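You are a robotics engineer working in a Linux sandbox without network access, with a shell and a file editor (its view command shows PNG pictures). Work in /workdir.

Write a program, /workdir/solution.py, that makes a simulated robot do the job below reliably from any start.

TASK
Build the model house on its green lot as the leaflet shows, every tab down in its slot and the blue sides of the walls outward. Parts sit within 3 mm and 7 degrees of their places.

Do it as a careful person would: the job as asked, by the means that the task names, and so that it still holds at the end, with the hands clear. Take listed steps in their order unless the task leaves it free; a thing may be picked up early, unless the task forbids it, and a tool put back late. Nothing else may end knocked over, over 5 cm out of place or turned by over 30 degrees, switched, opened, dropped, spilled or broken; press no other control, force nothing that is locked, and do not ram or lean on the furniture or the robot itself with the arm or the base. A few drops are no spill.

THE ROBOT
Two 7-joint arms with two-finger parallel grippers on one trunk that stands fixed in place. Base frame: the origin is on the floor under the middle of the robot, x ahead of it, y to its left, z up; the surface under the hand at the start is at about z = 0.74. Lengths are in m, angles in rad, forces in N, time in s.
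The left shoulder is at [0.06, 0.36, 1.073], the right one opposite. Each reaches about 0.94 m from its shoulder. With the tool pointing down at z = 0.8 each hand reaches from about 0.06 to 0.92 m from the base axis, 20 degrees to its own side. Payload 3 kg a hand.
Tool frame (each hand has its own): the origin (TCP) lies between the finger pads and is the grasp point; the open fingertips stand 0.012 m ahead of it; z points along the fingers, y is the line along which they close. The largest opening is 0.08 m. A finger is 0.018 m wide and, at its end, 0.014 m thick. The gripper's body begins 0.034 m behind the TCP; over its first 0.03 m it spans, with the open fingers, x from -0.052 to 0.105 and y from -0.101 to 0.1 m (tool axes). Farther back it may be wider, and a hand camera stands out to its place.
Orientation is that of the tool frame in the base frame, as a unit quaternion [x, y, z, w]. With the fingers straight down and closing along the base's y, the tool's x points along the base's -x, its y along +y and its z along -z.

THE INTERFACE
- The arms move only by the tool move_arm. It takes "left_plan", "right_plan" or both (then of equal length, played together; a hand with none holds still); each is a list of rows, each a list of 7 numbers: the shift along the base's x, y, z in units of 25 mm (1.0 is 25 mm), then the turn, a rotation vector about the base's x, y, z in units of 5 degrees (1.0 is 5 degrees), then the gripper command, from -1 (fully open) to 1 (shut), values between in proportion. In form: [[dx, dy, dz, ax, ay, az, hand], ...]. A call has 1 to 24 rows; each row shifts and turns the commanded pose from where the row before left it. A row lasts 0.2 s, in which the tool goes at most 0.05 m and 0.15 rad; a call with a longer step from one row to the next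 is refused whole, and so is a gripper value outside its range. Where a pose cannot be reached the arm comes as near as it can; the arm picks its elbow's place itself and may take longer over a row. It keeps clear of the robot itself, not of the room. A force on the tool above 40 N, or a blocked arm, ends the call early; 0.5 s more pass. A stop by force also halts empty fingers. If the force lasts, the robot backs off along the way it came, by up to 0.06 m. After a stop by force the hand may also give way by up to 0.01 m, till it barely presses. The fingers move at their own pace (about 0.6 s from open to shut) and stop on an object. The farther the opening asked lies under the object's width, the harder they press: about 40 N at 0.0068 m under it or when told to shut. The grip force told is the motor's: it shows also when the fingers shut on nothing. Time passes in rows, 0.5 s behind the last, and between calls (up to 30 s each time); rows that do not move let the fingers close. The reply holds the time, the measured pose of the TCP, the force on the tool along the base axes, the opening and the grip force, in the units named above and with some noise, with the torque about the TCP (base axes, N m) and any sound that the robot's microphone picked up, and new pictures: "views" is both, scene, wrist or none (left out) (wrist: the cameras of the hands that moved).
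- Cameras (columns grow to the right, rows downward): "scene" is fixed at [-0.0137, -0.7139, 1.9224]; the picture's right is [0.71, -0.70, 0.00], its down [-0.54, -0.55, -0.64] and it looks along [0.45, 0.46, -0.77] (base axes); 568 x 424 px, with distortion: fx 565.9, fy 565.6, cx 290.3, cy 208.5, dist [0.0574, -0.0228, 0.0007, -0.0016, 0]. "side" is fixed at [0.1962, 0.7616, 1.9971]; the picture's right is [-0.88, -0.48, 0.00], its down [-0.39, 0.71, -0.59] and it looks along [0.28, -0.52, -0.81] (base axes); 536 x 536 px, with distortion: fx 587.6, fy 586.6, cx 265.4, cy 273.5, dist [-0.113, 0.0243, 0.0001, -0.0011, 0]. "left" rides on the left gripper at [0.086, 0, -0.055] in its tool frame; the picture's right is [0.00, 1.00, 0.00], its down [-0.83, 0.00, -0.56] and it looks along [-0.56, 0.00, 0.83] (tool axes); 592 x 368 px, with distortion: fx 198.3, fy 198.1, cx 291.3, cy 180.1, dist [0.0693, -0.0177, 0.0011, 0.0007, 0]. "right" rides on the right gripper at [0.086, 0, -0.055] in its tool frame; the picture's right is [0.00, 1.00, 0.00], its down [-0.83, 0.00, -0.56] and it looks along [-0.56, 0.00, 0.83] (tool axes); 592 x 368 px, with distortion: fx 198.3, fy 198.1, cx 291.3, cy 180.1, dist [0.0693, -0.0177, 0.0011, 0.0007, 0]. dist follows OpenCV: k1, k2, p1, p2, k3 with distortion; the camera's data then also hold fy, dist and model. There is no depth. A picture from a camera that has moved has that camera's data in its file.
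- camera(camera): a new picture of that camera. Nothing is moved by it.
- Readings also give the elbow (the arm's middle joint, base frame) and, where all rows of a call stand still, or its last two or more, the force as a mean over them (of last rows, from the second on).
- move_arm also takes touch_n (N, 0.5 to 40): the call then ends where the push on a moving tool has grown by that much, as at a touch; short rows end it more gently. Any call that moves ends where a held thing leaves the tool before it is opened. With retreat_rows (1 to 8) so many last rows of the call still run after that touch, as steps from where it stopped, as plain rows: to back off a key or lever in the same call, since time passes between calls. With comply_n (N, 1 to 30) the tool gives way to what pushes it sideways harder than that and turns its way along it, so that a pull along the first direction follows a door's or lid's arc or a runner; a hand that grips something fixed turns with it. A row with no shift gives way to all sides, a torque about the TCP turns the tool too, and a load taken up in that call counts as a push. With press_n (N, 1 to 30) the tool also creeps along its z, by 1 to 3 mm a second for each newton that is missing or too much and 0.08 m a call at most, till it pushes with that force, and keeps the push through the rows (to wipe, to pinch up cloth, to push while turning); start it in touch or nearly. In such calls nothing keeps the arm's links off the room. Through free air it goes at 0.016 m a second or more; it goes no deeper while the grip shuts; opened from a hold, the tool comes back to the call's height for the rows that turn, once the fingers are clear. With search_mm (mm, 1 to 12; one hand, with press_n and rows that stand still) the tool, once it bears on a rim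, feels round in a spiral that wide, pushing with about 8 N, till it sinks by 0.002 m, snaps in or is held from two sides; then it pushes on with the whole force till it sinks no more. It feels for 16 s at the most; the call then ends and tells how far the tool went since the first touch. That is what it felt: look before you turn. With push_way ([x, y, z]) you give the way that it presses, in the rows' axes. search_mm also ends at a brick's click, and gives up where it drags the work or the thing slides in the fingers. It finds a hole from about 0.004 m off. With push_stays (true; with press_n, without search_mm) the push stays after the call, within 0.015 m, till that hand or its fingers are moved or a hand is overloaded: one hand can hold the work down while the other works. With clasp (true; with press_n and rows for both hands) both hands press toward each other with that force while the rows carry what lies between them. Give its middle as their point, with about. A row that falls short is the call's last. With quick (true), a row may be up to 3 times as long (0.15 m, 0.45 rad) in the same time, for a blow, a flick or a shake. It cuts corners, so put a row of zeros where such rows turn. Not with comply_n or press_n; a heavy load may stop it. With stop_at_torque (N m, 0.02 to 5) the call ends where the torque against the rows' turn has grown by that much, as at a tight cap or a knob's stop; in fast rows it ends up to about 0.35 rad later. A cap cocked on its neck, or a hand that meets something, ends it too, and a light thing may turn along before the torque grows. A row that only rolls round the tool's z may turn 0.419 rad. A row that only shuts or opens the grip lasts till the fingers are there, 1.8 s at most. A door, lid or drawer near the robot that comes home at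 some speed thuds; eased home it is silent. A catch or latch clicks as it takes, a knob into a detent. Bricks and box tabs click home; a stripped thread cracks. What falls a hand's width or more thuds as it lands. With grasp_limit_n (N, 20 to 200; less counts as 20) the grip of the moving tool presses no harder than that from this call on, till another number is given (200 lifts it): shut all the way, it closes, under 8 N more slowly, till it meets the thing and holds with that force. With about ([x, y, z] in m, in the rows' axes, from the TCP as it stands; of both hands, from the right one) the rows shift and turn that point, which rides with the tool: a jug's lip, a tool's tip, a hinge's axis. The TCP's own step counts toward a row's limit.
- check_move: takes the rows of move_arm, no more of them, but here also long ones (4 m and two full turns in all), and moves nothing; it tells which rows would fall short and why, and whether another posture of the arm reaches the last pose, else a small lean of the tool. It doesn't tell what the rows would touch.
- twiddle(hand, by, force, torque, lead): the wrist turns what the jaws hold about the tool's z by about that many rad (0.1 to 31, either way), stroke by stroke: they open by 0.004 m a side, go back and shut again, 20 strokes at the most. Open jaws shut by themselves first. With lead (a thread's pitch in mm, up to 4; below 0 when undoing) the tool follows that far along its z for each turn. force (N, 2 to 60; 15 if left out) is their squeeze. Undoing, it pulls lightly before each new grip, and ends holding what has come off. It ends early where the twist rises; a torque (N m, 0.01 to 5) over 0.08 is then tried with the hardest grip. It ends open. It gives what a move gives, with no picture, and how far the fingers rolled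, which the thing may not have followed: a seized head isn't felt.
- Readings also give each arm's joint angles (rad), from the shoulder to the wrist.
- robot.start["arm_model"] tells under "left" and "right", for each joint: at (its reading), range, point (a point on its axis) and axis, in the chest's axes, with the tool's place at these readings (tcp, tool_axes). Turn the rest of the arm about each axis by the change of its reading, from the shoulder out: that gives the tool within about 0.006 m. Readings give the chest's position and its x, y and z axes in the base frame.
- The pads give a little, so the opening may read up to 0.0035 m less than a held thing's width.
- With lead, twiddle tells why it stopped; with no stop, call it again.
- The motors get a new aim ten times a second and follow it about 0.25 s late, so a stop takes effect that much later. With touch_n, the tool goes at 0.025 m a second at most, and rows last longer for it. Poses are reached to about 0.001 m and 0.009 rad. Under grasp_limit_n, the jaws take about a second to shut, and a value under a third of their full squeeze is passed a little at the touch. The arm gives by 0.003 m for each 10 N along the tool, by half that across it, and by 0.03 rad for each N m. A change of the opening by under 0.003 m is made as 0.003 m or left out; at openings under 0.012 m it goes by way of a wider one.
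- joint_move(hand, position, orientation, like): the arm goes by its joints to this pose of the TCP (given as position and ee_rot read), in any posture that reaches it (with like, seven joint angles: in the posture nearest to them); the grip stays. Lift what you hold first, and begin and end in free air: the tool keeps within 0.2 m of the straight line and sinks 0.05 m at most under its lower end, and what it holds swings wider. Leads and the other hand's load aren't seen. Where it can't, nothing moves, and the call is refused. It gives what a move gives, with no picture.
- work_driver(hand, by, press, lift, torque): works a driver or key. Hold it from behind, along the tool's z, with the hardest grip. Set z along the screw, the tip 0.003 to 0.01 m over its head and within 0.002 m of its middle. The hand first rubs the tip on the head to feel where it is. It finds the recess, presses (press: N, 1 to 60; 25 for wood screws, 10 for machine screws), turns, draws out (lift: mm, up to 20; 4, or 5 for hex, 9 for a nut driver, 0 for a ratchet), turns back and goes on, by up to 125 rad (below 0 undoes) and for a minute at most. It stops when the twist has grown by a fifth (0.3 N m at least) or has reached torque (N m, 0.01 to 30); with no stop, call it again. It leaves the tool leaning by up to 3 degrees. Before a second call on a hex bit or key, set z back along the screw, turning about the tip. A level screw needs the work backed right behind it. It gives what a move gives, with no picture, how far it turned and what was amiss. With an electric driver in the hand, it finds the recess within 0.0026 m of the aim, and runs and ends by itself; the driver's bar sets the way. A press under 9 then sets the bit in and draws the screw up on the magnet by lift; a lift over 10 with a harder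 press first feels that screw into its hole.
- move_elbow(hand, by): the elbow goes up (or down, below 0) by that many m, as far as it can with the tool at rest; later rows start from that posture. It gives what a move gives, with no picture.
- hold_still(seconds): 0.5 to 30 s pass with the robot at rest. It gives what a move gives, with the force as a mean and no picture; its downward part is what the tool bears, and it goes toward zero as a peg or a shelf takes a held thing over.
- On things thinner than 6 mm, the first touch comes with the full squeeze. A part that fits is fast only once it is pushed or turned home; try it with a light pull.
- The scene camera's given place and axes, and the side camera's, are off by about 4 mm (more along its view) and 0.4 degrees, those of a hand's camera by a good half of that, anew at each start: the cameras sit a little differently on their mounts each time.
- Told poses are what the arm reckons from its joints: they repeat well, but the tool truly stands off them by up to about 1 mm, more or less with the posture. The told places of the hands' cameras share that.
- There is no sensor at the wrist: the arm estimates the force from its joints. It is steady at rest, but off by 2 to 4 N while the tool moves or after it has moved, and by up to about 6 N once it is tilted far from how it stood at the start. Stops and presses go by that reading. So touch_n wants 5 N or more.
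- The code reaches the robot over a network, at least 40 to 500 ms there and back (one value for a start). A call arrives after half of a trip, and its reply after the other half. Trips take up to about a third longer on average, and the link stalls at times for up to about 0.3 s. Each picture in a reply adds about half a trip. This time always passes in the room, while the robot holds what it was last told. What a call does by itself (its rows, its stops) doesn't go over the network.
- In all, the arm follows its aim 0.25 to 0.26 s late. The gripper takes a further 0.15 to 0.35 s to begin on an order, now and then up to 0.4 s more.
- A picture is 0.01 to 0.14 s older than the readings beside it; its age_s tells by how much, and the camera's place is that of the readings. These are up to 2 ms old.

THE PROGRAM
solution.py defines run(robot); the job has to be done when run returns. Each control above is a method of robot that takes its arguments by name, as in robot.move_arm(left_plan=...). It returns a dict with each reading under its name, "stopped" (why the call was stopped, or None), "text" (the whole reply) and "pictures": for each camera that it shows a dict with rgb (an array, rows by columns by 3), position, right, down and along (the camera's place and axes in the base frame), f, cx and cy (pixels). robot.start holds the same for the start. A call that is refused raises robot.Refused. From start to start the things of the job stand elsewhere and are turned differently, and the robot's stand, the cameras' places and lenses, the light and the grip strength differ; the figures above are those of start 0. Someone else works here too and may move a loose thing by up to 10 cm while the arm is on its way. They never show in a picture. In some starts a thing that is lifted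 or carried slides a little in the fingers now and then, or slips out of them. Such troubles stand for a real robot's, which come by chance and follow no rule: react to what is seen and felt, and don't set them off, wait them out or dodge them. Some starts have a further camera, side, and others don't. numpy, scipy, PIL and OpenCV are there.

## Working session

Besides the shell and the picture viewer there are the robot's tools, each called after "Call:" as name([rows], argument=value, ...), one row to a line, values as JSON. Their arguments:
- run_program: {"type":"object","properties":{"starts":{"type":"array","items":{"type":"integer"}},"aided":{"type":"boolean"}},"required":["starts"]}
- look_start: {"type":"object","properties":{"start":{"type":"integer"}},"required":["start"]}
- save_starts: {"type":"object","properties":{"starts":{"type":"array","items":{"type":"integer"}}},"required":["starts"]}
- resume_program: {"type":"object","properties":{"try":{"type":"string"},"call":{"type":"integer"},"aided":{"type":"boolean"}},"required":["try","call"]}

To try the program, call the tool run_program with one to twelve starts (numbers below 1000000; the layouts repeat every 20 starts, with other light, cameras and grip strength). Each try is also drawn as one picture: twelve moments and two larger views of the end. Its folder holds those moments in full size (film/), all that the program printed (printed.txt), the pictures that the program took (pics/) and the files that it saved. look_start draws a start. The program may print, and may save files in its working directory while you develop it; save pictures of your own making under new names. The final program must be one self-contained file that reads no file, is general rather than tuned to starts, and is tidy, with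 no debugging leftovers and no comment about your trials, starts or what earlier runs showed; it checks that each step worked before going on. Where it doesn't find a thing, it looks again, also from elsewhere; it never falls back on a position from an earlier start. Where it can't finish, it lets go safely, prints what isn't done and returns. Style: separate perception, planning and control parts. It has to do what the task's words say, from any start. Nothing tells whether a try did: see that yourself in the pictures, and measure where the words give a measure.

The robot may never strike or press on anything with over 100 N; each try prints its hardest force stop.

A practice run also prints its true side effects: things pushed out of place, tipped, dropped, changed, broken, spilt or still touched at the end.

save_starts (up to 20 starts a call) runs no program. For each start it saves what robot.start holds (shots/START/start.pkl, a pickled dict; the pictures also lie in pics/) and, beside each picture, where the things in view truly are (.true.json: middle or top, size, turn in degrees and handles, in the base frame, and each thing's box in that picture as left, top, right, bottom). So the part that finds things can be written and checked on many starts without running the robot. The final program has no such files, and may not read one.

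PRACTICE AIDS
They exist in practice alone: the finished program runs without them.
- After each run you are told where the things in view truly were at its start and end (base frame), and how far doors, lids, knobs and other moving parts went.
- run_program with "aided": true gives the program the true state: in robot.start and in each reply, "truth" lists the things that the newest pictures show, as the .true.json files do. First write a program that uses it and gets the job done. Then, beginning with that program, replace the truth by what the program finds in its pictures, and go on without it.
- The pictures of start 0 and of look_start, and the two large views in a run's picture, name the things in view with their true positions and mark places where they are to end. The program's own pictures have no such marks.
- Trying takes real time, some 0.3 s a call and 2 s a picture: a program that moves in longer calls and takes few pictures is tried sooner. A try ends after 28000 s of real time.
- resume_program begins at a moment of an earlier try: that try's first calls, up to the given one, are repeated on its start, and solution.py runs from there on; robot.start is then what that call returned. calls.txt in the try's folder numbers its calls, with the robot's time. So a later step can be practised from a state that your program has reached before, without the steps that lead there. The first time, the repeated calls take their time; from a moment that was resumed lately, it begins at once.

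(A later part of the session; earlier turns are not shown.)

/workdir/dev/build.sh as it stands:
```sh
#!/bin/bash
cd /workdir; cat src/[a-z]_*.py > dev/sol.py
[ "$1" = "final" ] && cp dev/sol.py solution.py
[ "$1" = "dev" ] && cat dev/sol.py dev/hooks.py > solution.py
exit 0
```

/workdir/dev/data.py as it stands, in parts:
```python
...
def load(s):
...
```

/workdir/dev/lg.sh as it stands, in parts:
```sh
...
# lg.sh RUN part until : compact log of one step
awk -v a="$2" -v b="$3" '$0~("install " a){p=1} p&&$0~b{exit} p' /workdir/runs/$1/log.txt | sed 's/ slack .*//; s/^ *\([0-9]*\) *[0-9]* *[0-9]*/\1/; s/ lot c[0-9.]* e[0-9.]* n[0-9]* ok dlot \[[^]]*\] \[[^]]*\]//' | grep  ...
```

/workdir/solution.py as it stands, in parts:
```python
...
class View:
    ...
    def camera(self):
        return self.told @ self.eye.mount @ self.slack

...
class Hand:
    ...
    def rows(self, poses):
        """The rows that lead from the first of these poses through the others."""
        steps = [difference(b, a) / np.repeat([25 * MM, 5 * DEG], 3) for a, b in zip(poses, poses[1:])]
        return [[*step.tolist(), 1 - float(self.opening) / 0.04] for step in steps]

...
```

```bash
cd /workdir; awk '/install porch/{p=1} /install cherry/{exit} p' runs/024_start301/log.txt | sed 's/ slack .*//; s/ lot c[0-9.]* e[0-9.]* n[0-9]* ok dlot \[[^]]*\] \[[^]]*\]//' | grep -v "feel.* - left\|raise_elbow\|  locate " | cut -c1-150 | head -260
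```

```text
 386   769   75 install porch
 393   784   76   search porch v2 c2.5 e0.71 n3554 ok at [ 792. -510.  766.] z[ -0.   0. 100.] ERR[ 0.4 -0.3 -0. ]
 393   784   76  take porch
 393   784   77   pick right tilt0 g[ 0. -5. 41.] o58
 393   784   77   pick_up porch
 396   788   77    confirm True c2.8 e0.89 n3542 ok [ 0.2  0.3 -0. ] [-0. -0. -0.] ERR[ 0.6  0.1 -0. ]
 399   795   77    take w41.2 F[ 0.2 -2.   1.4]
 400   797   77  place right tilt0 k0 c0.1
 400   797   77  insert right
 401   801   77   LET GO porch [ 721. -287.  860.]
 403   803   77 SAY setback: the porch slipped out of the fingers
 403   803   77 recover Dropped('the porch slipped out of the fingers')
 410   813   77   search porch v2 c2.3 e0.76 n1363 ok at [ 665. -191.  750.] z[37. 93.  0.] ERR[-0.1  0.1 -0.5]
 412   817   78   search porch v3 c2.3 e0.76 n3599 ok at [ 665. -190.  750.] z[37. 93. -0.] ERR[-0.3  0.5 -0.5]
 412   817   78 install porch
 416   824   78   search porch v2 c2.4 e0.85 n3935 ok at [ 665. -190.  750.] z[37. 93.  0.] ERR[-0.   0.5 -0.6]
 416   824   78  take porch
 416   824   79   pick right tilt7 g[ 0.  10.7 22.4] o54
 416   824   79   pick_up porch
 419   828   79    confirm True c2.5 e0.86 n3669 ok [-0.1 -0.1 -0.1] [ 0.2 -0.1 -0.2] ERR[-0.1  0.3 -0.6]
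 422   836   79    take w37.4 F[0.2 0.1 1.6]
 423   838   79  place NONE
 423   838   80  hand_over right
 429   851   80   fit_in_hand c1.8 e0.80 n7721 ok in tool [ 1.4 -0.1 -1.1] [ 0.1 -0.9  0.1] ERR[-1.1 -0.6  0.5]
 432   859   80   take w41.2 F[-1.7 -1.1 -0.4]
 436   871   83  place left tilt8 k0 c0.6
 436   871   83  insert left
 440   886   83   post_observer d(tool) [ -53. -271.  191.]
 442   886   84   fit_in_hand c1.8 e0.77 n5251 ok in tool [0.8 0.2 1. ] [-0.1  1.3  0. ] ERR[ 0.5  0.3 -1.7]
 442   886   84   fit_with_lot part c1.8 e0.79 n5328 ok seat [ -0.3 -13.8  21.2] [ 1.5 -0.2 -0.2]
 442   886   84   lower left
 447   896   84   fit_in_hand c1.0 e0.99 n1590 ok in tool [-31.6   0.  -15.7] [ -0.  -51.2   0. ] ERR[-17.7  -3.5   4.2]
 447   896   84   fit_with_lot part c1.0 e0.99 n1590 ok seat [ -0.3 -33.   12.5] [-51.4   0.2  -0.3]
 450   898   85   fit_in_hand c1.6 e0.99 n2957 ok in tool [0. 0. 0.] [-0. -0.  0.] ERR[-17.8  -3.2   4. ]
 450   898   85   fit_with_lot part c1.6 e0.99 n2957 ok seat [ -0.5 -32.9  21.2] [-51.4   0.3  -0.1]
 450   898   85 SAY setback: the porch or the lot has shifted
 450   898   85 recover Setback('the porch or the lot has shifted')
 450   898   85 install porch
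 450   898   85  place left tilt57 k0 c3.6
 450   898   85  insert left
 454   912   85   post_observer d(tool) [ -94. -219.   34.]
 456   912   85   fit_in_hand c0.1 e0.47 n6671 BAD in tool [0. 0. 0.] [0. 0. 0.] ERR[-15.3  -2.8 -27.1]
 456   912   85   fit_with_lot part c-0.3 e0.27 n4831 BAD seat [  0.5 -15.3  21.5] [ 0.6 -0.2 -0.2]
 456   912   85 SAY setback: the porch does not go in as it is held
 456   912   85 recover Setback('the porch does not go in as it is held')
 456   912   85 install porch
 456   912   85  place left tilt57 k0 c3.7
 456   912   85  insert left
 459   922   86   post_observer d(tool) [-119. -227.  120.]
 461   922   86   fit_in_hand c0.1 e0.49 n6574 BAD in tool [0. 0. 0.] [0. 0. 0.] ERR[-15.8  -2.7 -27.3]
 461   922   86   fit_with_lot part c-0.1 e0.28 n4510 BAD seat [  0.3 -15.2  21.4] [-0.1 -0.2 -0. ]
 461   922   86 SAY setback: the porch does not go in as it is held
 461   922   86 recover Setback('the porch does not go in as it is held')
 461   922   86 install porch
 461   922   86  place NONE
 461   922   87  hand_over left
 471   949   88   fit_in_hand c1.1 e0.39 n8119 BAD in tool [0. 0. 0.] [0. 0. 0.] ERR[ 12.1 -15.9  25.4]
 474   957   88 SAY setback: the fingers did not close on the porch
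 474   957   88 recover Setback('the fingers did not close on the porch')
 476   960   88 install porch
 476   960   88  place NONE
 476   960   89  hand_over left
 479   972   89 SAY setback: the left hand did not get where it was sent
 479   972   89 recover Setback('the left hand did not get where it was sent')
 479   972   89 install porch
 479   972   89  place NONE
 479   972   91  hand_over left
 486   989   91   fit_in_hand c1.5 e0.37 n8731 BAD in tool [0. 0. 0.] [0. 0. 0.] ERR[-18.7  -5.9  26.1]
 489   997   91 SAY setback: the fingers did not close on the porch
 489   997   91 recover Setback('the fingers did not close on the porch')
 491  1000   91 install porch
 491  1000   91  place NONE
 491  1000   92  hand_over left
 495  1016   92   STOPPED stopped in row 8 (left hand): the held thing left the tool; the commanded pose is now the measured one
 495  1016   92   SOUND heard: thud
 495  1016   92 SAY setback: the porch slipped out of the fingers
 495  1016   92 recover Dropped('the porch slipped out of the fingers')
 503  1029   93   search porch v2 c1.7 e0.82 n1939 ok at [491. 104. 750.] z[ 91. -41.   0.] ERR[ 0.8 -0.5 -0.5]
 507  1039   93   search porch v3 c1.8 e0.84 n3929 ok at [490. 104. 750.] z[ 91. -42.   1.] ERR[ 0.4 -0.7 -1.5]
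 507  1039   93 install porch
 514  1052   94   search porch v2 c2.1 e0.73 n4094 ok at [490. 104. 750.] z[ 91. -42.   0.] ERR[ 0.4 -0.6 -0.6]
 514  1052   94  take porch
 514  1052   96   pick left tilt15 g[ 0.   3.9 22. ] o47
 514  1052   96   pick_up porch
 518  1059   96    confirm True c2.2 e0.86 n3721 ok [-1.1 -0.  -0.2] [-0.  -0.1  0.2] ERR[-0.6 -0.6 -0.8]
 521  1067   96    take w37.6 F[-0.5  0.4 -0.4]
 522  1069   96  place NONE
 522  1069   96  hand_over left
 528  1083   97   fit_in_hand c1.1 e0.79 n4448 ok in tool [-0.6 -0.1 -0.7] [ 0.  -0.1 -0. ] ERR[-0.7 -0.1 -0.7]
 531  1091   97   take w41.2 F[-1.6  0.7  1.2]
 536  1107   97   unwind left 0.09->0.01 [-0.4 -0.7 -0.   2.6 -0.   1.2 -0.4]
 536  1107   97  place right tilt0 k0 c0.1
 536  1107   97  insert right
 539  1115   98   post_observer d(tool) [  40. -255.  116.]
 541  1115   98   fit_in_hand c2.5 e0.86 n5656 ok in tool [-0.6 -0.1 -0.2] [0.  0.2 0. ] ERR[-0. -0. -1.]
 541  1115   98   fit_with_lot part c2.4 e0.86 n5622 ok seat [  0.1 -10.7  22.5] [-0.6 -0.2  0.4]
 541  1115   98   lower right
 546  1125   99   fit_in_hand c2.5 e0.89 n5312 ok in tool [-0.1 -0.1  0.2] [0.  0.2 0. ] ERR[ 0.   0.1 -0.8]
 546  1125   99   fit_with_lot part c2.5 e0.90 n5367 ok seat [-0.5  0.1 -0.2] [-0.3 -0.1 -0.2]
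 550  1129   99  fit_with_lot part c2.5 e0.86 n3929 ok seat [-0.5  0.3 -0.2] [-0.1 -0.2 -0.1]
 550  1129   99 install chimney
 557  1142  100   search chimney v2 c1.4 e0.85 n4953 ok at [ 588. -212.  803.] z[ -0.   0. 100.] ERR[-0.4 -0.7 -0.6]
 557  1142  100  take chimney
 557  1142  100   pick right tilt0 g[ 0.  0. 96.] o40
 557  1142  100   pick_up chimney
 560  1147  100    confirm True c1.8 e0.95 n2903 ok [ 0.1  0.1 -0.1] [-0.  -0.1  0.2] ERR[-0.4 -0.6 -0.6]
 563  1154  100    take w23.7 F[0.1 0.2 1.3]
 564  1156  100  place right tilt0 k0 c0.1
 564  1156  100  insert right
 565  1159  100   LET GO chimney [723. -95. 837.]
 567  1161  100 SAY setback: the chimney slipped out of the fingers
 567  1161  100 recover Dropped('the chimney slipped out of the fingers')
 574  1174  101   search chimney v2 c1.8 e0.78 n2111 ok at [791. -85. 773.] z[-99. -15.   0.] ERR[7.7 1.  0.4]
 577  1181  101   search chimney v3 c2.1 e0.75 n4443 ok at [791. -85. 773.] z[-99. -15.   0.] ERR[7.9 1.2 0.4]
 577  1181  101 install chimney
 581  1189  102   search chimney v2 c1.7 e0.73 n6674 ok at [790. -85. 773.] z[-99. -15.  -0.] ERR[7.5 0.9 0.3]
 581  1189  102  take chimney
 581  1189  103   pick right tilt15 g[ 0.  0. 12.] o34
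 581  1189  103   pick_up chimney
 584  1194  103    confirm True c1.9 e0.79 n10280 ok [ 0.1 -0.1 -0. ] [-0.   0.  -0.2] ERR[7.6 1.  0.3]
 587  1201  103    take w17.5 F[-1.8 -1.1  0.2]
 588  1203  103  place NONE
 588  1203  104  hand_over right
 594  1216  104   fit_in_hand c2.1 e0.99 n19809 ok in tool [ 0.1 -0.  -0.6] [-0.  -0.4 -0. ] ERR[-1.4 -2.2 -7. ]
 597  1224  104   take w17.4 F[-1.9  2.2  0.1]
 601  1233  105  place left tilt8 k0 c0.3
 601  1233  105  insert left
 604  1242  105   post_observer d(tool) [-24. 256. 119.]
 606  1242  105   absent ['rack']
 606  1242  105   search rack v2 c0.9 e0.86 n446 ok at [624. 332. 748.] z[ -0.   0. 100.] 
 606  1242  105   fit_in_hand c1.4 e0.78 n5304 ok in tool [-0.4 -0.   0.1] [-0.  -0.2 -0. ] ERR[ 0.1 -0.  -7.5]
 606  1242  106   fit_with_lot part c1.2 e0.78 n5260 ok seat [15.3  0.5 22.1] [ 0.6 -0.1  0.1]
 606  1242  106   lower left
 611  1252  106   absent ['rack']
 611  1252  106   search rack v2 c0.9 e0.87 n448 ok at [624. 332. 748.] z[ -0.   0. 100.] 
 611  1252  106   fit_in_hand c1.2 e0.77 n5065 ok in tool [0.3 0.1 0.2] [-0.1  0.3  0. ] ERR[ 0.2 -0.7 -8.5]
 611  1252  106   fit_with_lot part c1.1 e0.77 n5036 ok seat [ 0.6  0.1 -0. ] [-0.1  0.1  0. ]
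 615  1256  107  fit_with_lot part c1.2 e0.69 n3719 ok seat [ 0.2  0.1 -0.3] [0.1 0.1 0.1]
 615  1256  107 mend
 624  1274  108   fit_with_lot part c1.0 e0.88 n7342 ok seat [-0.1 -0.1 -0. ] [-0.1  0.1  0.1]
 624  1274  108   fit_with_lot part c0.6 e0.82 n4475 ok seat [-0.1 -0.1 -0.1] [ 0.   0.2 -0.1]
 624  1274  108   fit_with_lot part c0.9 e0.86 n4868 ok seat [ 0.3  0.3 -0.4] [0.2 0.2 0. ]
 624  1274  109   fit_with_lot part c2.2 e0.93 n9115 ok seat [-0.  -0.1 -0.3] [-0.2  0.2 -0. ]
 624  1274  109   fit_with_lot part c2.0 e0.91 n10192 ok seat [ 0.1 -0.1 -0.1] [ 0. -0.  0.]
 624  1274  110   fit_with_lot part c2.0 e0.92 n6567 ok seat [-0.1  0.1  0.4] [-0.3  0.1  0. ]
 624  1274  110   fit_with_lot part c2.1 e0.88 n6397 ok seat [-0.1 -0.1  0.1] [-0.2  0.2 -0.2]
 624  1274  110   fit_with_lot part c2.2 e0.76 n4855 ok seat [-0.3  0.4 -0.1] [ 0.1 -0.1  0. ]
 624  1274  111   fit_with_lot part c0.3 e0.82 n6539 ok seat [ 0.2  0.1 -0.9] [ 0.2  0.2 -0. ]
 624  1274  111  inspect []
 624  1274  111 install roof
 628  1285  111   absent ['rack']
 628  1285  111   search rack v2 c0.9 e0.76 n387 ok at [624. 333. 748.] z[ -0.   0. 100.] 
 628  1285  111   search roof v2 c2.6 e0.77 n53346 ok at [ 765. -298.  765.] z[ -0.   0. 100.] ERR[-0.   0.5  0.7]
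 628  1285  111  take roof
 628  1285  112   pick right tilt0 g[ 0.  0. 97.] o30
 628  1285  112   pick_up roof
 631  1291  112    confirm True c2.7 e0.79 n41442 ok [-0.3 -0.4  0.3] [-0.3 -0.1  0.1] ERR[-0.4  0.5  1. ]
 634  1298  112    take w13.7 F[1.9 1.  1. ]
 635  1300  112  place right tilt0 k0 c0.1
 635  1300  112  insert right
 636  1303  112   LET GO roof [ 764. -297.  918.]
 637  1304  112   SOUND heard: thud
 638  1305  112 SAY setback: the roof slipped out of the fingers
 638  1305  112 recover Dropped('the roof slipped out of the fingers')
 646  1316  113   search roof v2 c2.7 e0.73 n24702 ok at [ 764. -297.  764.] z[ -2.   1. 100.] ERR[-1.2  0.8  0.4]
 649  1324  113   search roof v3 c2.7 e0.70 n50037 ok at [ 764. -297.  764.] z[ -0.   0. 100.] ERR[-0.9  0.8 -0. ]
 649  1324  113 install roof
 653  1332  114   search roof v2 c2.6 e0.75 n61879 ok at [ 764. -298.  765.] z[ -1.   1. 100.] ERR[-1.1  0.1  1. ]
 653  1332  114  take roof
 653  1332  114   pick right tilt1 g[ 0.  0. 97.] o30
 653  1332  114   pick_up roof
 656  1337  114    confirm True c2.7 e0.81 n41457 ok [ 0.1 -0.2 -0.2] [-0.2  0.1 -0. ] ERR[-1.   0.2  0.8]
 659  1344  114    take w13.5 F[ 0.1 -0.1  0.9]
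 660  1346  114  place right tilt0 k0 c0.1
 660  1346  114  insert right
 661  1348  115   STOPPED stopped in row 10 (right hand): the held thing left the tool; the commanded pose is now the measured one
 661  1348  115 SAY setback: the roof slipped out of the fingers
 661  1348  115 recover Dropped('the roof slipped out of the fingers')
 668  1359  115   search roof v2 c2.8 e0.73 n25526 ok at [ 760. -296.  765.] z[ -2.   1. 100.] ERR[-0.4 -0.1  0.7]
 671  1367  116   search roof v3 c2.7 e0.70 n50884 ok at [ 760. -296.  764.] z[ -0.   0. 100.] ERR[-0.2 -0.1  0. ]
 671  1367  116 install roof
 675  1374  116   absent ['rack']
 675  1374  116   search rack v2 c1.1 e0.86 n769 ok at [625. 333. 748.] z[ -0.   0. 100.] 
 675  1374  117   search roof v2 c2.6 e0.67 n59570 ok at [ 760. -296.  764.] z[ -0.   0. 100.] ERR[-0.3 -0.1 -0. ]
 675  1374  117  take roof
 675  1374  117   pick right tilt0 g[ 0.  0. 97.] o30
 675  1374  117   pick_up roof
 678  1379  117    confirm True c2.8 e0.73 n41930 ok [ 0.5 -0.2  0.7] [-0.4 -0.3 -0.3] ERR[-0.2  0.2  0.7]
 681  1386  117    take w13.7 F[ 1.3 -1.2  0.8]
 682  1388  117  place right tilt0 k0 c0.1
 682  1388  117  insert right
 685  1399  118   post_observer d(tool) [200.  89.  97.]
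 687  1399  118   fit_in_hand c2.9 e0.74 n71704 ok in tool [ 0.2  0.5 -0.5] [-0.2 -0.2  0. ] ERR[-0.1 -0.   0.7]
 687  1399  118   fit_with_lot part c2.9 e0.74 n71686 ok seat [-0.1 -0.5 42.3] [-0.3 -0.   0.2]
 687  1399  118   lower right
 693  1413  119   fit_in_hand c2.9 e0.77 n73457 ok in tool [ 2.2 -0.4  0.2] [0.2 0.2 0. ] ERR[-0.3 -2.   1. ]
 693  1413  119   fit_with_lot part c2.9 e0.74 n73706 ok seat [ 0.8 -0.3  0.1] [-0.1 -0.2  0.2]
 697  1418  119  fit_with_lot part c2.9 e0.72 n51485 ok seat [ 0.4 -0.3 -0.1] [ 0.4 -0.1  0.1]
```

```bash
cd /workdir/dev; cat > /tmp/mk.py <<'E'
import pickle
f=open('/workdir/runs/024_start300/rec.pkl','rb'); R=[]
for i in range(313):
    name,k,r=pickle.load(f)
    if i>=308: R.append((name,k))
src='R=%r\n'%R+'''
import numpy as np
def show(robot,tag):
    r=robot.camera(camera='scene')
    print(tag,[(t['name'][:7],np.round(np.array(t['centre'])*1e3).tolist(),t.get('tilt')) for t in r['truth'] if 'chimney' in t['name'] or 'gable' in t['name']])
def run(robot):
    show(robot,'start')
    for n,(name,k) in enumerate(R[:3]):
        key=[a for a in k if a.endswith('plan')][0]; rows=k[key]
        for a in range(0,len(rows),6):
            r=getattr(robot,name)(**dict(k,**{key:rows[a:a+6]}))
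            show(robot,'%d %s %d %s %s w%.4f'%(n+308,key,a,r['left_position'],np.round(r['left_ee_rot'],2),r['left_gripper_width']))
'''
open('/workdir/solution.py','w').write(src)
E
python /tmp/mk.py; time python see.py 024_start301 3 600 450 8 571,574 577 580,581 584,584 2>&1 | tail -3
```

```text
the house is built
calls 965 sim 1956 cpu 192
real	3m17.282s
user	3m15.138s
sys	0m1.954s
```

Call:
resume_program(try="024_start300", call=307, aided=true)

```text
start 300: the program ran to its end; ended at 698 s after 19 calls; force stops 0; side effects: house gable2 is still touched; picture: runs/025_start300/film.png
truly, at the start (base frame, m): model lot middle [0.566, 0.073, 0.751], turned 12.0 degrees; notched hall wall middle [0.737, 0.303, 0.778], turned 21.0 degrees; cross wall middle [0.724, 0.335, 0.778], turned 21.0 degrees; cross wall middle [0.712, 0.366, 0.778], turned 21.0 degrees; window wall middle [0.7, 0.398, 0.779], turned 21.0 degrees; door wall middle [0.687, 0.43, 0.779], turned 21.0 degrees; gable wall middle [0.675, 0.461, 0.793], turned 21.0 degrees; gable wall middle [0.663, 0.493, 0.793], turned 21.0 degrees; picket fence middle [0.65, 0.525, 0.764], turned 21.0 degrees; model chimney middle [0.565, -0.16, 0.804], turned -90.0 degrees; model porch middle [0.75, -0.354, 0.766], turned 148.0 degrees; model cypress middle [0.515, -0.456, 0.753], turned -166.0 degrees; model cypress middle [0.651, -0.486, 0.753], turned 153.0 degrees; model cherry tree middle [0.412, -0.135, 0.774], turned -26.0 degrees; model yard sign middle [0.711, -0.412, 0.768], turned 180.0 degrees; model roof middle [0.731, -0.217, 0.764], turned 6.0 degrees
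truly, at the end (base frame, m): model lot middle [0.566, 0.073, 0.751], turned 12.0 degrees; notched hall wall middle [0.55, 0.1, 0.783], turned 12.0 degrees; cross wall middle [0.518, 0.094, 0.783], turned -78.0 degrees; cross wall middle [0.581, 0.107, 0.783], turned -78.0 degrees; window wall middle [0.54, 0.151, 0.785], turned -168.0 degrees; door wall middle [0.561, 0.05, 0.785], turned 12.0 degrees; gable wall middle [0.465, 0.083, 0.798], turned -78.0 degrees; gable wall middle [0.476, -0.279, 0.854], turned 37.0 degrees; picket fence middle [0.65, 0.525, 0.764], turned 21.0 degrees; model chimney middle [0.565, -0.217, 0.765], turned -87.0 degrees; model porch middle [0.75, -0.354, 0.766], turned 148.0 degrees; model cypress middle [0.515, -0.456, 0.753], turned -166.0 degrees; model cypress middle [0.651, -0.486, 0.753], turned 153.0 degrees; model cherry tree middle [0.412, -0.135, 0.774], turned -26.0 degrees; model yard sign middle [0.711, -0.412, 0.768], turned 180.0 degrees; model roof middle [0.731, -0.217, 0.764], turned 6.0 degrees
start [('gable w', [465.0, 83.0, 798.0], 0), ('gable w', [690.0, 336.0, 759.0], 90), ('model c', [565.0, -160.0, 804.0], 0)]
308 left_plan 0 [0.7139, 0.3791, 0.7856] [0.87 0.49 0.   0.  ] w0.0675 [('gable w', [465.0, 83.0, 798.0], 0), ('gable w', [690.0, 335.0, 767.0], 92), ('model c', [565.0, -160.0, 804.0], 0)]
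308 left_plan 6 [0.7139, 0.3791, 0.7856] [0.87 0.49 0.   0.  ] w0.0675 [('gable w', [465.0, 83.0, 798.0], 0), ('gable w', [690.0, 335.0, 767.0], 92), ('model c', [565.0, -160.0, 804.0], 0)]
309 left_plan 0 [0.7137, 0.3796, 0.9056] [0.87 0.49 0.   0.  ] w0.0668 [('gable w', [465.0, 83.0, 798.0], 0), ('gable w', [697.0, 348.0, 860.0], 100), ('model c', [565.0, -160.0, 804.0], 0)]
309 left_plan 6 [0.6791, 0.2767, 0.9058] [ 0.88  0.48 -0.02  0.01] w0.0668 [('gable w', [465.0, 83.0, 798.0], 0), ('gable w', [661.0, 243.0, 862.0], 100), ('model c', [565.0, -160.0, 804.0], 0)]
309 left_plan 12 [0.6356, 0.1526, 0.9053] [ 0.88  0.47 -0.05  0.03] w0.0668 [('gable w', [465.0, 83.0, 798.0], 0), ('gable w', [616.0, 117.0, 864.0], 99), ('model c', [565.0, -160.0, 804.0], 0)]
309 left_plan 18 [0.5936, 0.0284, 0.9059] [ 0.89  0.46 -0.07  0.04] w0.0668 [('gable w', [465.0, 83.0, 798.0], 0), ('gable w', [571.0, -8.0, 866.0], 98), ('model c', [565.0, -160.0, 804.0], 0)]
310 left_plan 0 [0.5508, -0.0963, 0.9051] [ 0.89  0.44 -0.1   0.06] w0.0665 [('gable w', [465.0, 83.0, 798.0], 0), ('gable w', [526.0, -134.0, 868.0], 97), ('model c', [565.0, -168.0, 805.0], 9)]
310 left_plan 6 [0.5081, -0.2203, 0.9052] [ 0.89  0.43 -0.13  0.08] w0.0665 [('gable w', [465.0, 83.0, 798.0], 0), ('gable w', [482.0, -258.0, 870.0], 97), ('model c', [565.0, -217.0, 765.0], 90)]
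310 left_plan 12 [0.5009, -0.2416, 0.8921] [ 0.89  0.43 -0.13  0.08] w0.0665 [('gable w', [465.0, 83.0, 798.0], 0), ('gable w', [476.0, -279.0, 854.0], 97), ('model c', [565.0, -217.0, 765.0], 90)]
```

View /workdir/v/a.png

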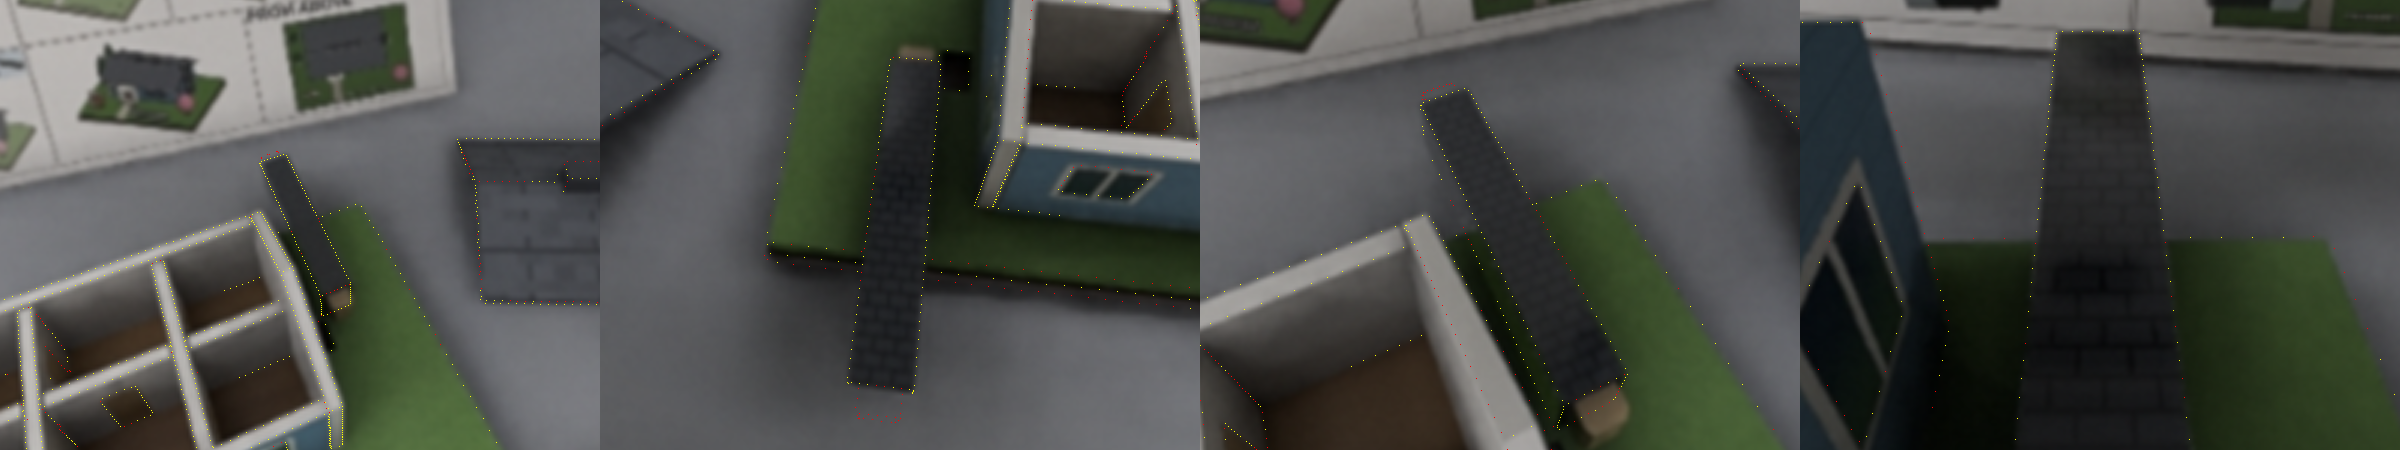

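```bash
cd /workdir; dev/build.sh final; cat dev/ed.py
```

```text
def sub(f,a,b,n=1):
    f='/workdir/src/'+{'a':'a_geometry','b':'b_kit','c':'c_perception','d':'d_planning','e':'e_control','f':'f_job','h':'../dev/hooks'}[f]+'.py'
    s=open(f).read(); assert s.count(a)==n,(f,a[:60],s.count(a)); open(f,'w').write(s.replace(a,b))
def span(f,a,z,b):
    """replace from the start of a up to (not including) z"""
    f='/workdir/src/'+{'a':'a_geometry','b':'b_kit','c':'c_perception','d':'d_planning','e':'e_control','f':'f_job','h':'../dev/hooks'}[f]+'.py'
    s=open(f).read(); assert s.count(a)==1,(f,a,s.count(a)); i=s.index(a); j=s.index(z,i+1) if z else len(s); open(f,'w').write(s[:i]+b+s[j:])
```

```bash
cd /workdir/dev; cp -r ../src /tmp/src_024; grep -n "class Body" -A32 ../src/a_geometry.py | head -60; grep -n "def turn" -A8 ../src/a_geometry.py; grep -n "def shift" -A6 ../src/a_geometry.py; sed -n 660,812p ../src/d_planning.py | sed -n 1,10p; grep -n "class Router" -A95 ../src/d_planning.py
```

```text
153:class Body:
154-    """A union of convex solids, for tests of clearance and of sight."""
155-
156-    def __init__(self, solids, spacing=5 * MM):
157-        self.solids = solids
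158-        self.planes = np.vstack([s.planes for s in solids]).astype(np.float32)
159-        self.firsts = np.cumsum([0] + [len(s.planes) for s in solids[:-1]])
160-        self.corners = np.vstack([s.points for s in solids])
161-        self.wire = np.vstack([s.wire(spacing) for s in solids])
162-        self.low, self.high = self.corners.min(0), self.corners.max(0)
163-        self.middle = (self.low + self.high) / 2
164-        self.radius = np.linalg.norm(self.corners - self.middle, axis=1).max()
165-
166-    def heights(self, points):
167-        return self.planes[:, :3] @ points.T.astype(np.float32) + self.planes[:, 3:]
168-
169-    def distance(self, points):
170-        """Signed distance of points (in the body's frame) from it; never overestimated."""
171-        return np.maximum.reduceat(self.heights(points), self.firsts).min(0)
172-
173-    def nearest(self, points, within):
174-        near = ((points > self.low - within) & (points < self.high + within)).all(1)
175-        return min(within, self.distance(points[near]).min()) if near.any() else within
176-
177-    def hides(self, points, eye, slack=0.25 * MM):
178-        """Which points the body hides from the eye (both in the body's frame)."""
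179-        start = self.heights(points) + slack
180-        fall = start - (self.heights(eye[None]) + slack)
181-        crossing = start / np.where(np.abs(fall) < 1e-9, 1e-9, fall)
182-        enter = np.maximum.reduceat(np.where(fall > -1e-9, crossing, 0), self.firsts)
183-        leave = np.minimum.reduceat(np.where(fall > -1e-9, 1, crossing), self.firsts)
184-        return (np.maximum(enter, 0) < np.minimum(leave, 1)).any(0)
185-
56:def turn(axis, angle=1.0):
57-    return pose(cv2.Rodrigues(np.asarray(axis, float) * angle)[0])
58-
59-
60-def inverse(T):
61-    return np.linalg.inv(T)
62-
63-
64-def apply(T, points):
52:def shift(*vector):
53-    return pose(position=np.hstack(vector))
54-
55-
56-def turn(axis, angle=1.0):
57-    return pose(cv2.Rodrigues(np.asarray(axis, float) * angle)[0])
58-
    costs = np.array([arm.strain(tools) + arm.strain(shift(0.02 * EZ) @ tools) / 2 + 15 * (1 + tools[:, 2, 2])
                      for arm in arms])

    def plans():
        for a, k in in_order(costs):
            scene = Obstacles(world.known(part), world.table, arms[1 - a].parked)
            room = min(scene.room(arms[a].shape(shift(rise * EZ) @ tools[k], 0)) for rise in (-6 * MM, 0.02))
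            if room >= 0:
                yield SimpleNamespace(arm=arms[a], tool=tools[k], cost=costs[a, k] + tightness(room))

677:class Router:
678-    """Finds a clear way for an arm between two tool poses; load is the held part, posed in the tool's frame.
679-
680-    A route is two lists of legs, each leg a list of tool poses; between the two the fingers change their opening.
681-    """
682-
683-    def __init__(self, arm, load, scene, start, goal, openings):
684-        self.arm, self.load, self.scene, self.ends, self.openings = arm, load, scene, (start, goal), openings
685-        self.end_rooms = [scene.room(self.movers(end, opening), 0.01, -1) for end, opening in zip(self.ends, openings)]
686-
687-    def movers(self, tool, opening):
688-        return self.arm.shape(tool, opening) + ([Thing(self.load.kind, tool @ self.load.pose)] if self.load else [])
689-
690-    def clear(self, tools, opening, wanted):
691-        return all(self.scene.room(self.movers(tool, opening), max(wanted, 0), wanted) >= wanted for tool in tools)
692-
693-    def slacks(self, wanted):
694-        """The room asked for near each end: about what is wanted, or what the end itself has."""
695-        return np.minimum(self.end_rooms, wanted) - 2 * MM
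696-
697-    def plan(self):
698-        """The roomiest kind of route that there is, or None."""
699-        cruises = (0.012, 0.004) if self.load else (0.022, 0.006)
700-        routes = (self.overhead(wanted, self.slacks(beside)) for beside in (7 * MM, 2 * MM) for wanted in cruises)
701-        return (separation(*self.ends) < 0.08 and self.winding(0) or next(filter(None, routes), None)
702-                or self.winding(600))
703-
704-    def overhead(self, wanted, slacks):
705-        """The lowest way back and up, across, then down and in."""
706-        def legs(*stops):
707-            return [between(a, b, 0.01, 0.1) for a, b in zip(stops, stops[1:]) if distance_between(a, b) > 1e-6]
708-
709-        (start, goal), (opening, new_opening), arm = self.ends, self.openings, self.arm
710-        feet = [[end] + [backed(end, back) for back in (0.05, 0.1) if np.isfinite(arm.strain(backed(end, back)))]
711-                for end in self.ends]
712-        far, strained = np.linalg.norm((goal - start)[:2, 3]) > 0.05, np.isinf(arm.strain(start))
713-        bottom = max(min(start[2, 3], goal[2, 3]), self.scene.floor + (0.12 if far and not self.load else 0))
714-        for first, last in [self.ends] if self.load else itertools.product(*feet):
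715-            for height in np.arange(bottom, self.scene.floor + 0.42, 0.02):
716-                up, over = arm.raised(first, height), arm.raised(last, height)
717-                across = [up, *arm.sweep(up, over)]
718-                if (np.isfinite(arm.strain(np.array(across[len(across) // 4 * strained:]))).all()
719-                        and self.clear(across[::-1], new_opening, wanted)):
720-                    out, down = legs(start, first, up), legs(over, last, goal)
721-                    if (self.clear(sum(out, []), opening, slacks[0])
722-                            and self.clear(sum(down, []), new_opening, slacks[1])):
723-                        return out, [across[1:], *down]
724-                    break
725-        return None
726-
727-    def winding(self, tries):
728-        """A straight way, or else one found by growing a tree of free steps from each end."""
729-        slacks = self.slacks(2 * MM)
730-        early = self.clear(self.ends[:1], self.openings[1], slacks[0])
731-        opening = self.openings[1 if early else 0]
732-
733-        def fits(tool):
734-            apart = np.array([separation(tool, end) for end in self.ends])
735-            wanted = min(0.01, *(slacks + 0.15 * apart))
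736-            return (apart.min() < 0.03 or np.isfinite(self.arm.strain(tool))) and self.clear([tool], opening, wanted)
737-
738-        def steps(a, b):
739-            return list(itertools.takewhile(fits, between(a, b, 0.008, 0.06)))
740-
741-        def joins(a, b):
742-            return all(map(fits, between(a, b, 0.008, 0.06)))
743-
744-        def grow(tree, target):
745-            branch = min(tree, key=lambda corners: separation(corners[-1], target))
746-            tree.append(branch + steps(branch[-1], target)[-1:])
747-            return tree[-1]
748-
749-        rng, trees = np.random.default_rng(0), [[[end]] for end in self.ends]
750-        corners = list(self.ends) if joins(*self.ends) else None
751-        for side in np.arange(tries) % 2:
752-            if corners:
753-                break
754-            root = trees[side][rng.integers(len(trees[side]))][-1]
755-            stray = (rng.normal(size=6) * (1, 1, 1, 4, 4, 4) + (0, 0, 0.5, 0, 0, 0)) * rng.choice([0.02, 0.05, 0.12])
756-            near = grow(trees[side], nudge(root, stray))
757-            far = grow(trees[1 - side], near[-1])
758-            if separation(near[-1], far[-1]) < 1e-5:
759-                corners = (near + far[-2::-1])[::1 - 2 * side]
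760-        if not corners:
761-            return None
762-        legs, k = [], 0
763-        while k < len(corners) - 1:
764-            k = next((n for n in range(len(corners) - 1, k + 1, -1) if joins(corners[k], corners[n])), k + 1)
765-            legs.append([corners[k]])
766-        return ([], legs) if early else (legs, [])
767-
768-
769-def camera_tool(position, yaw, pitch):
770-    """The tool pose that puts the camera here, heading along yaw and pitched this far up from straight down."""
771-    axes = np.array([[0, 1, 0], [1, 0, 0], [0, 0, -1.0]]).T
772-    return shift(position) @ turn(EZ, yaw) @ turn(EY, -pitch) @ pose(axes) @ inverse(CAMERA_ON_TOOL)
```

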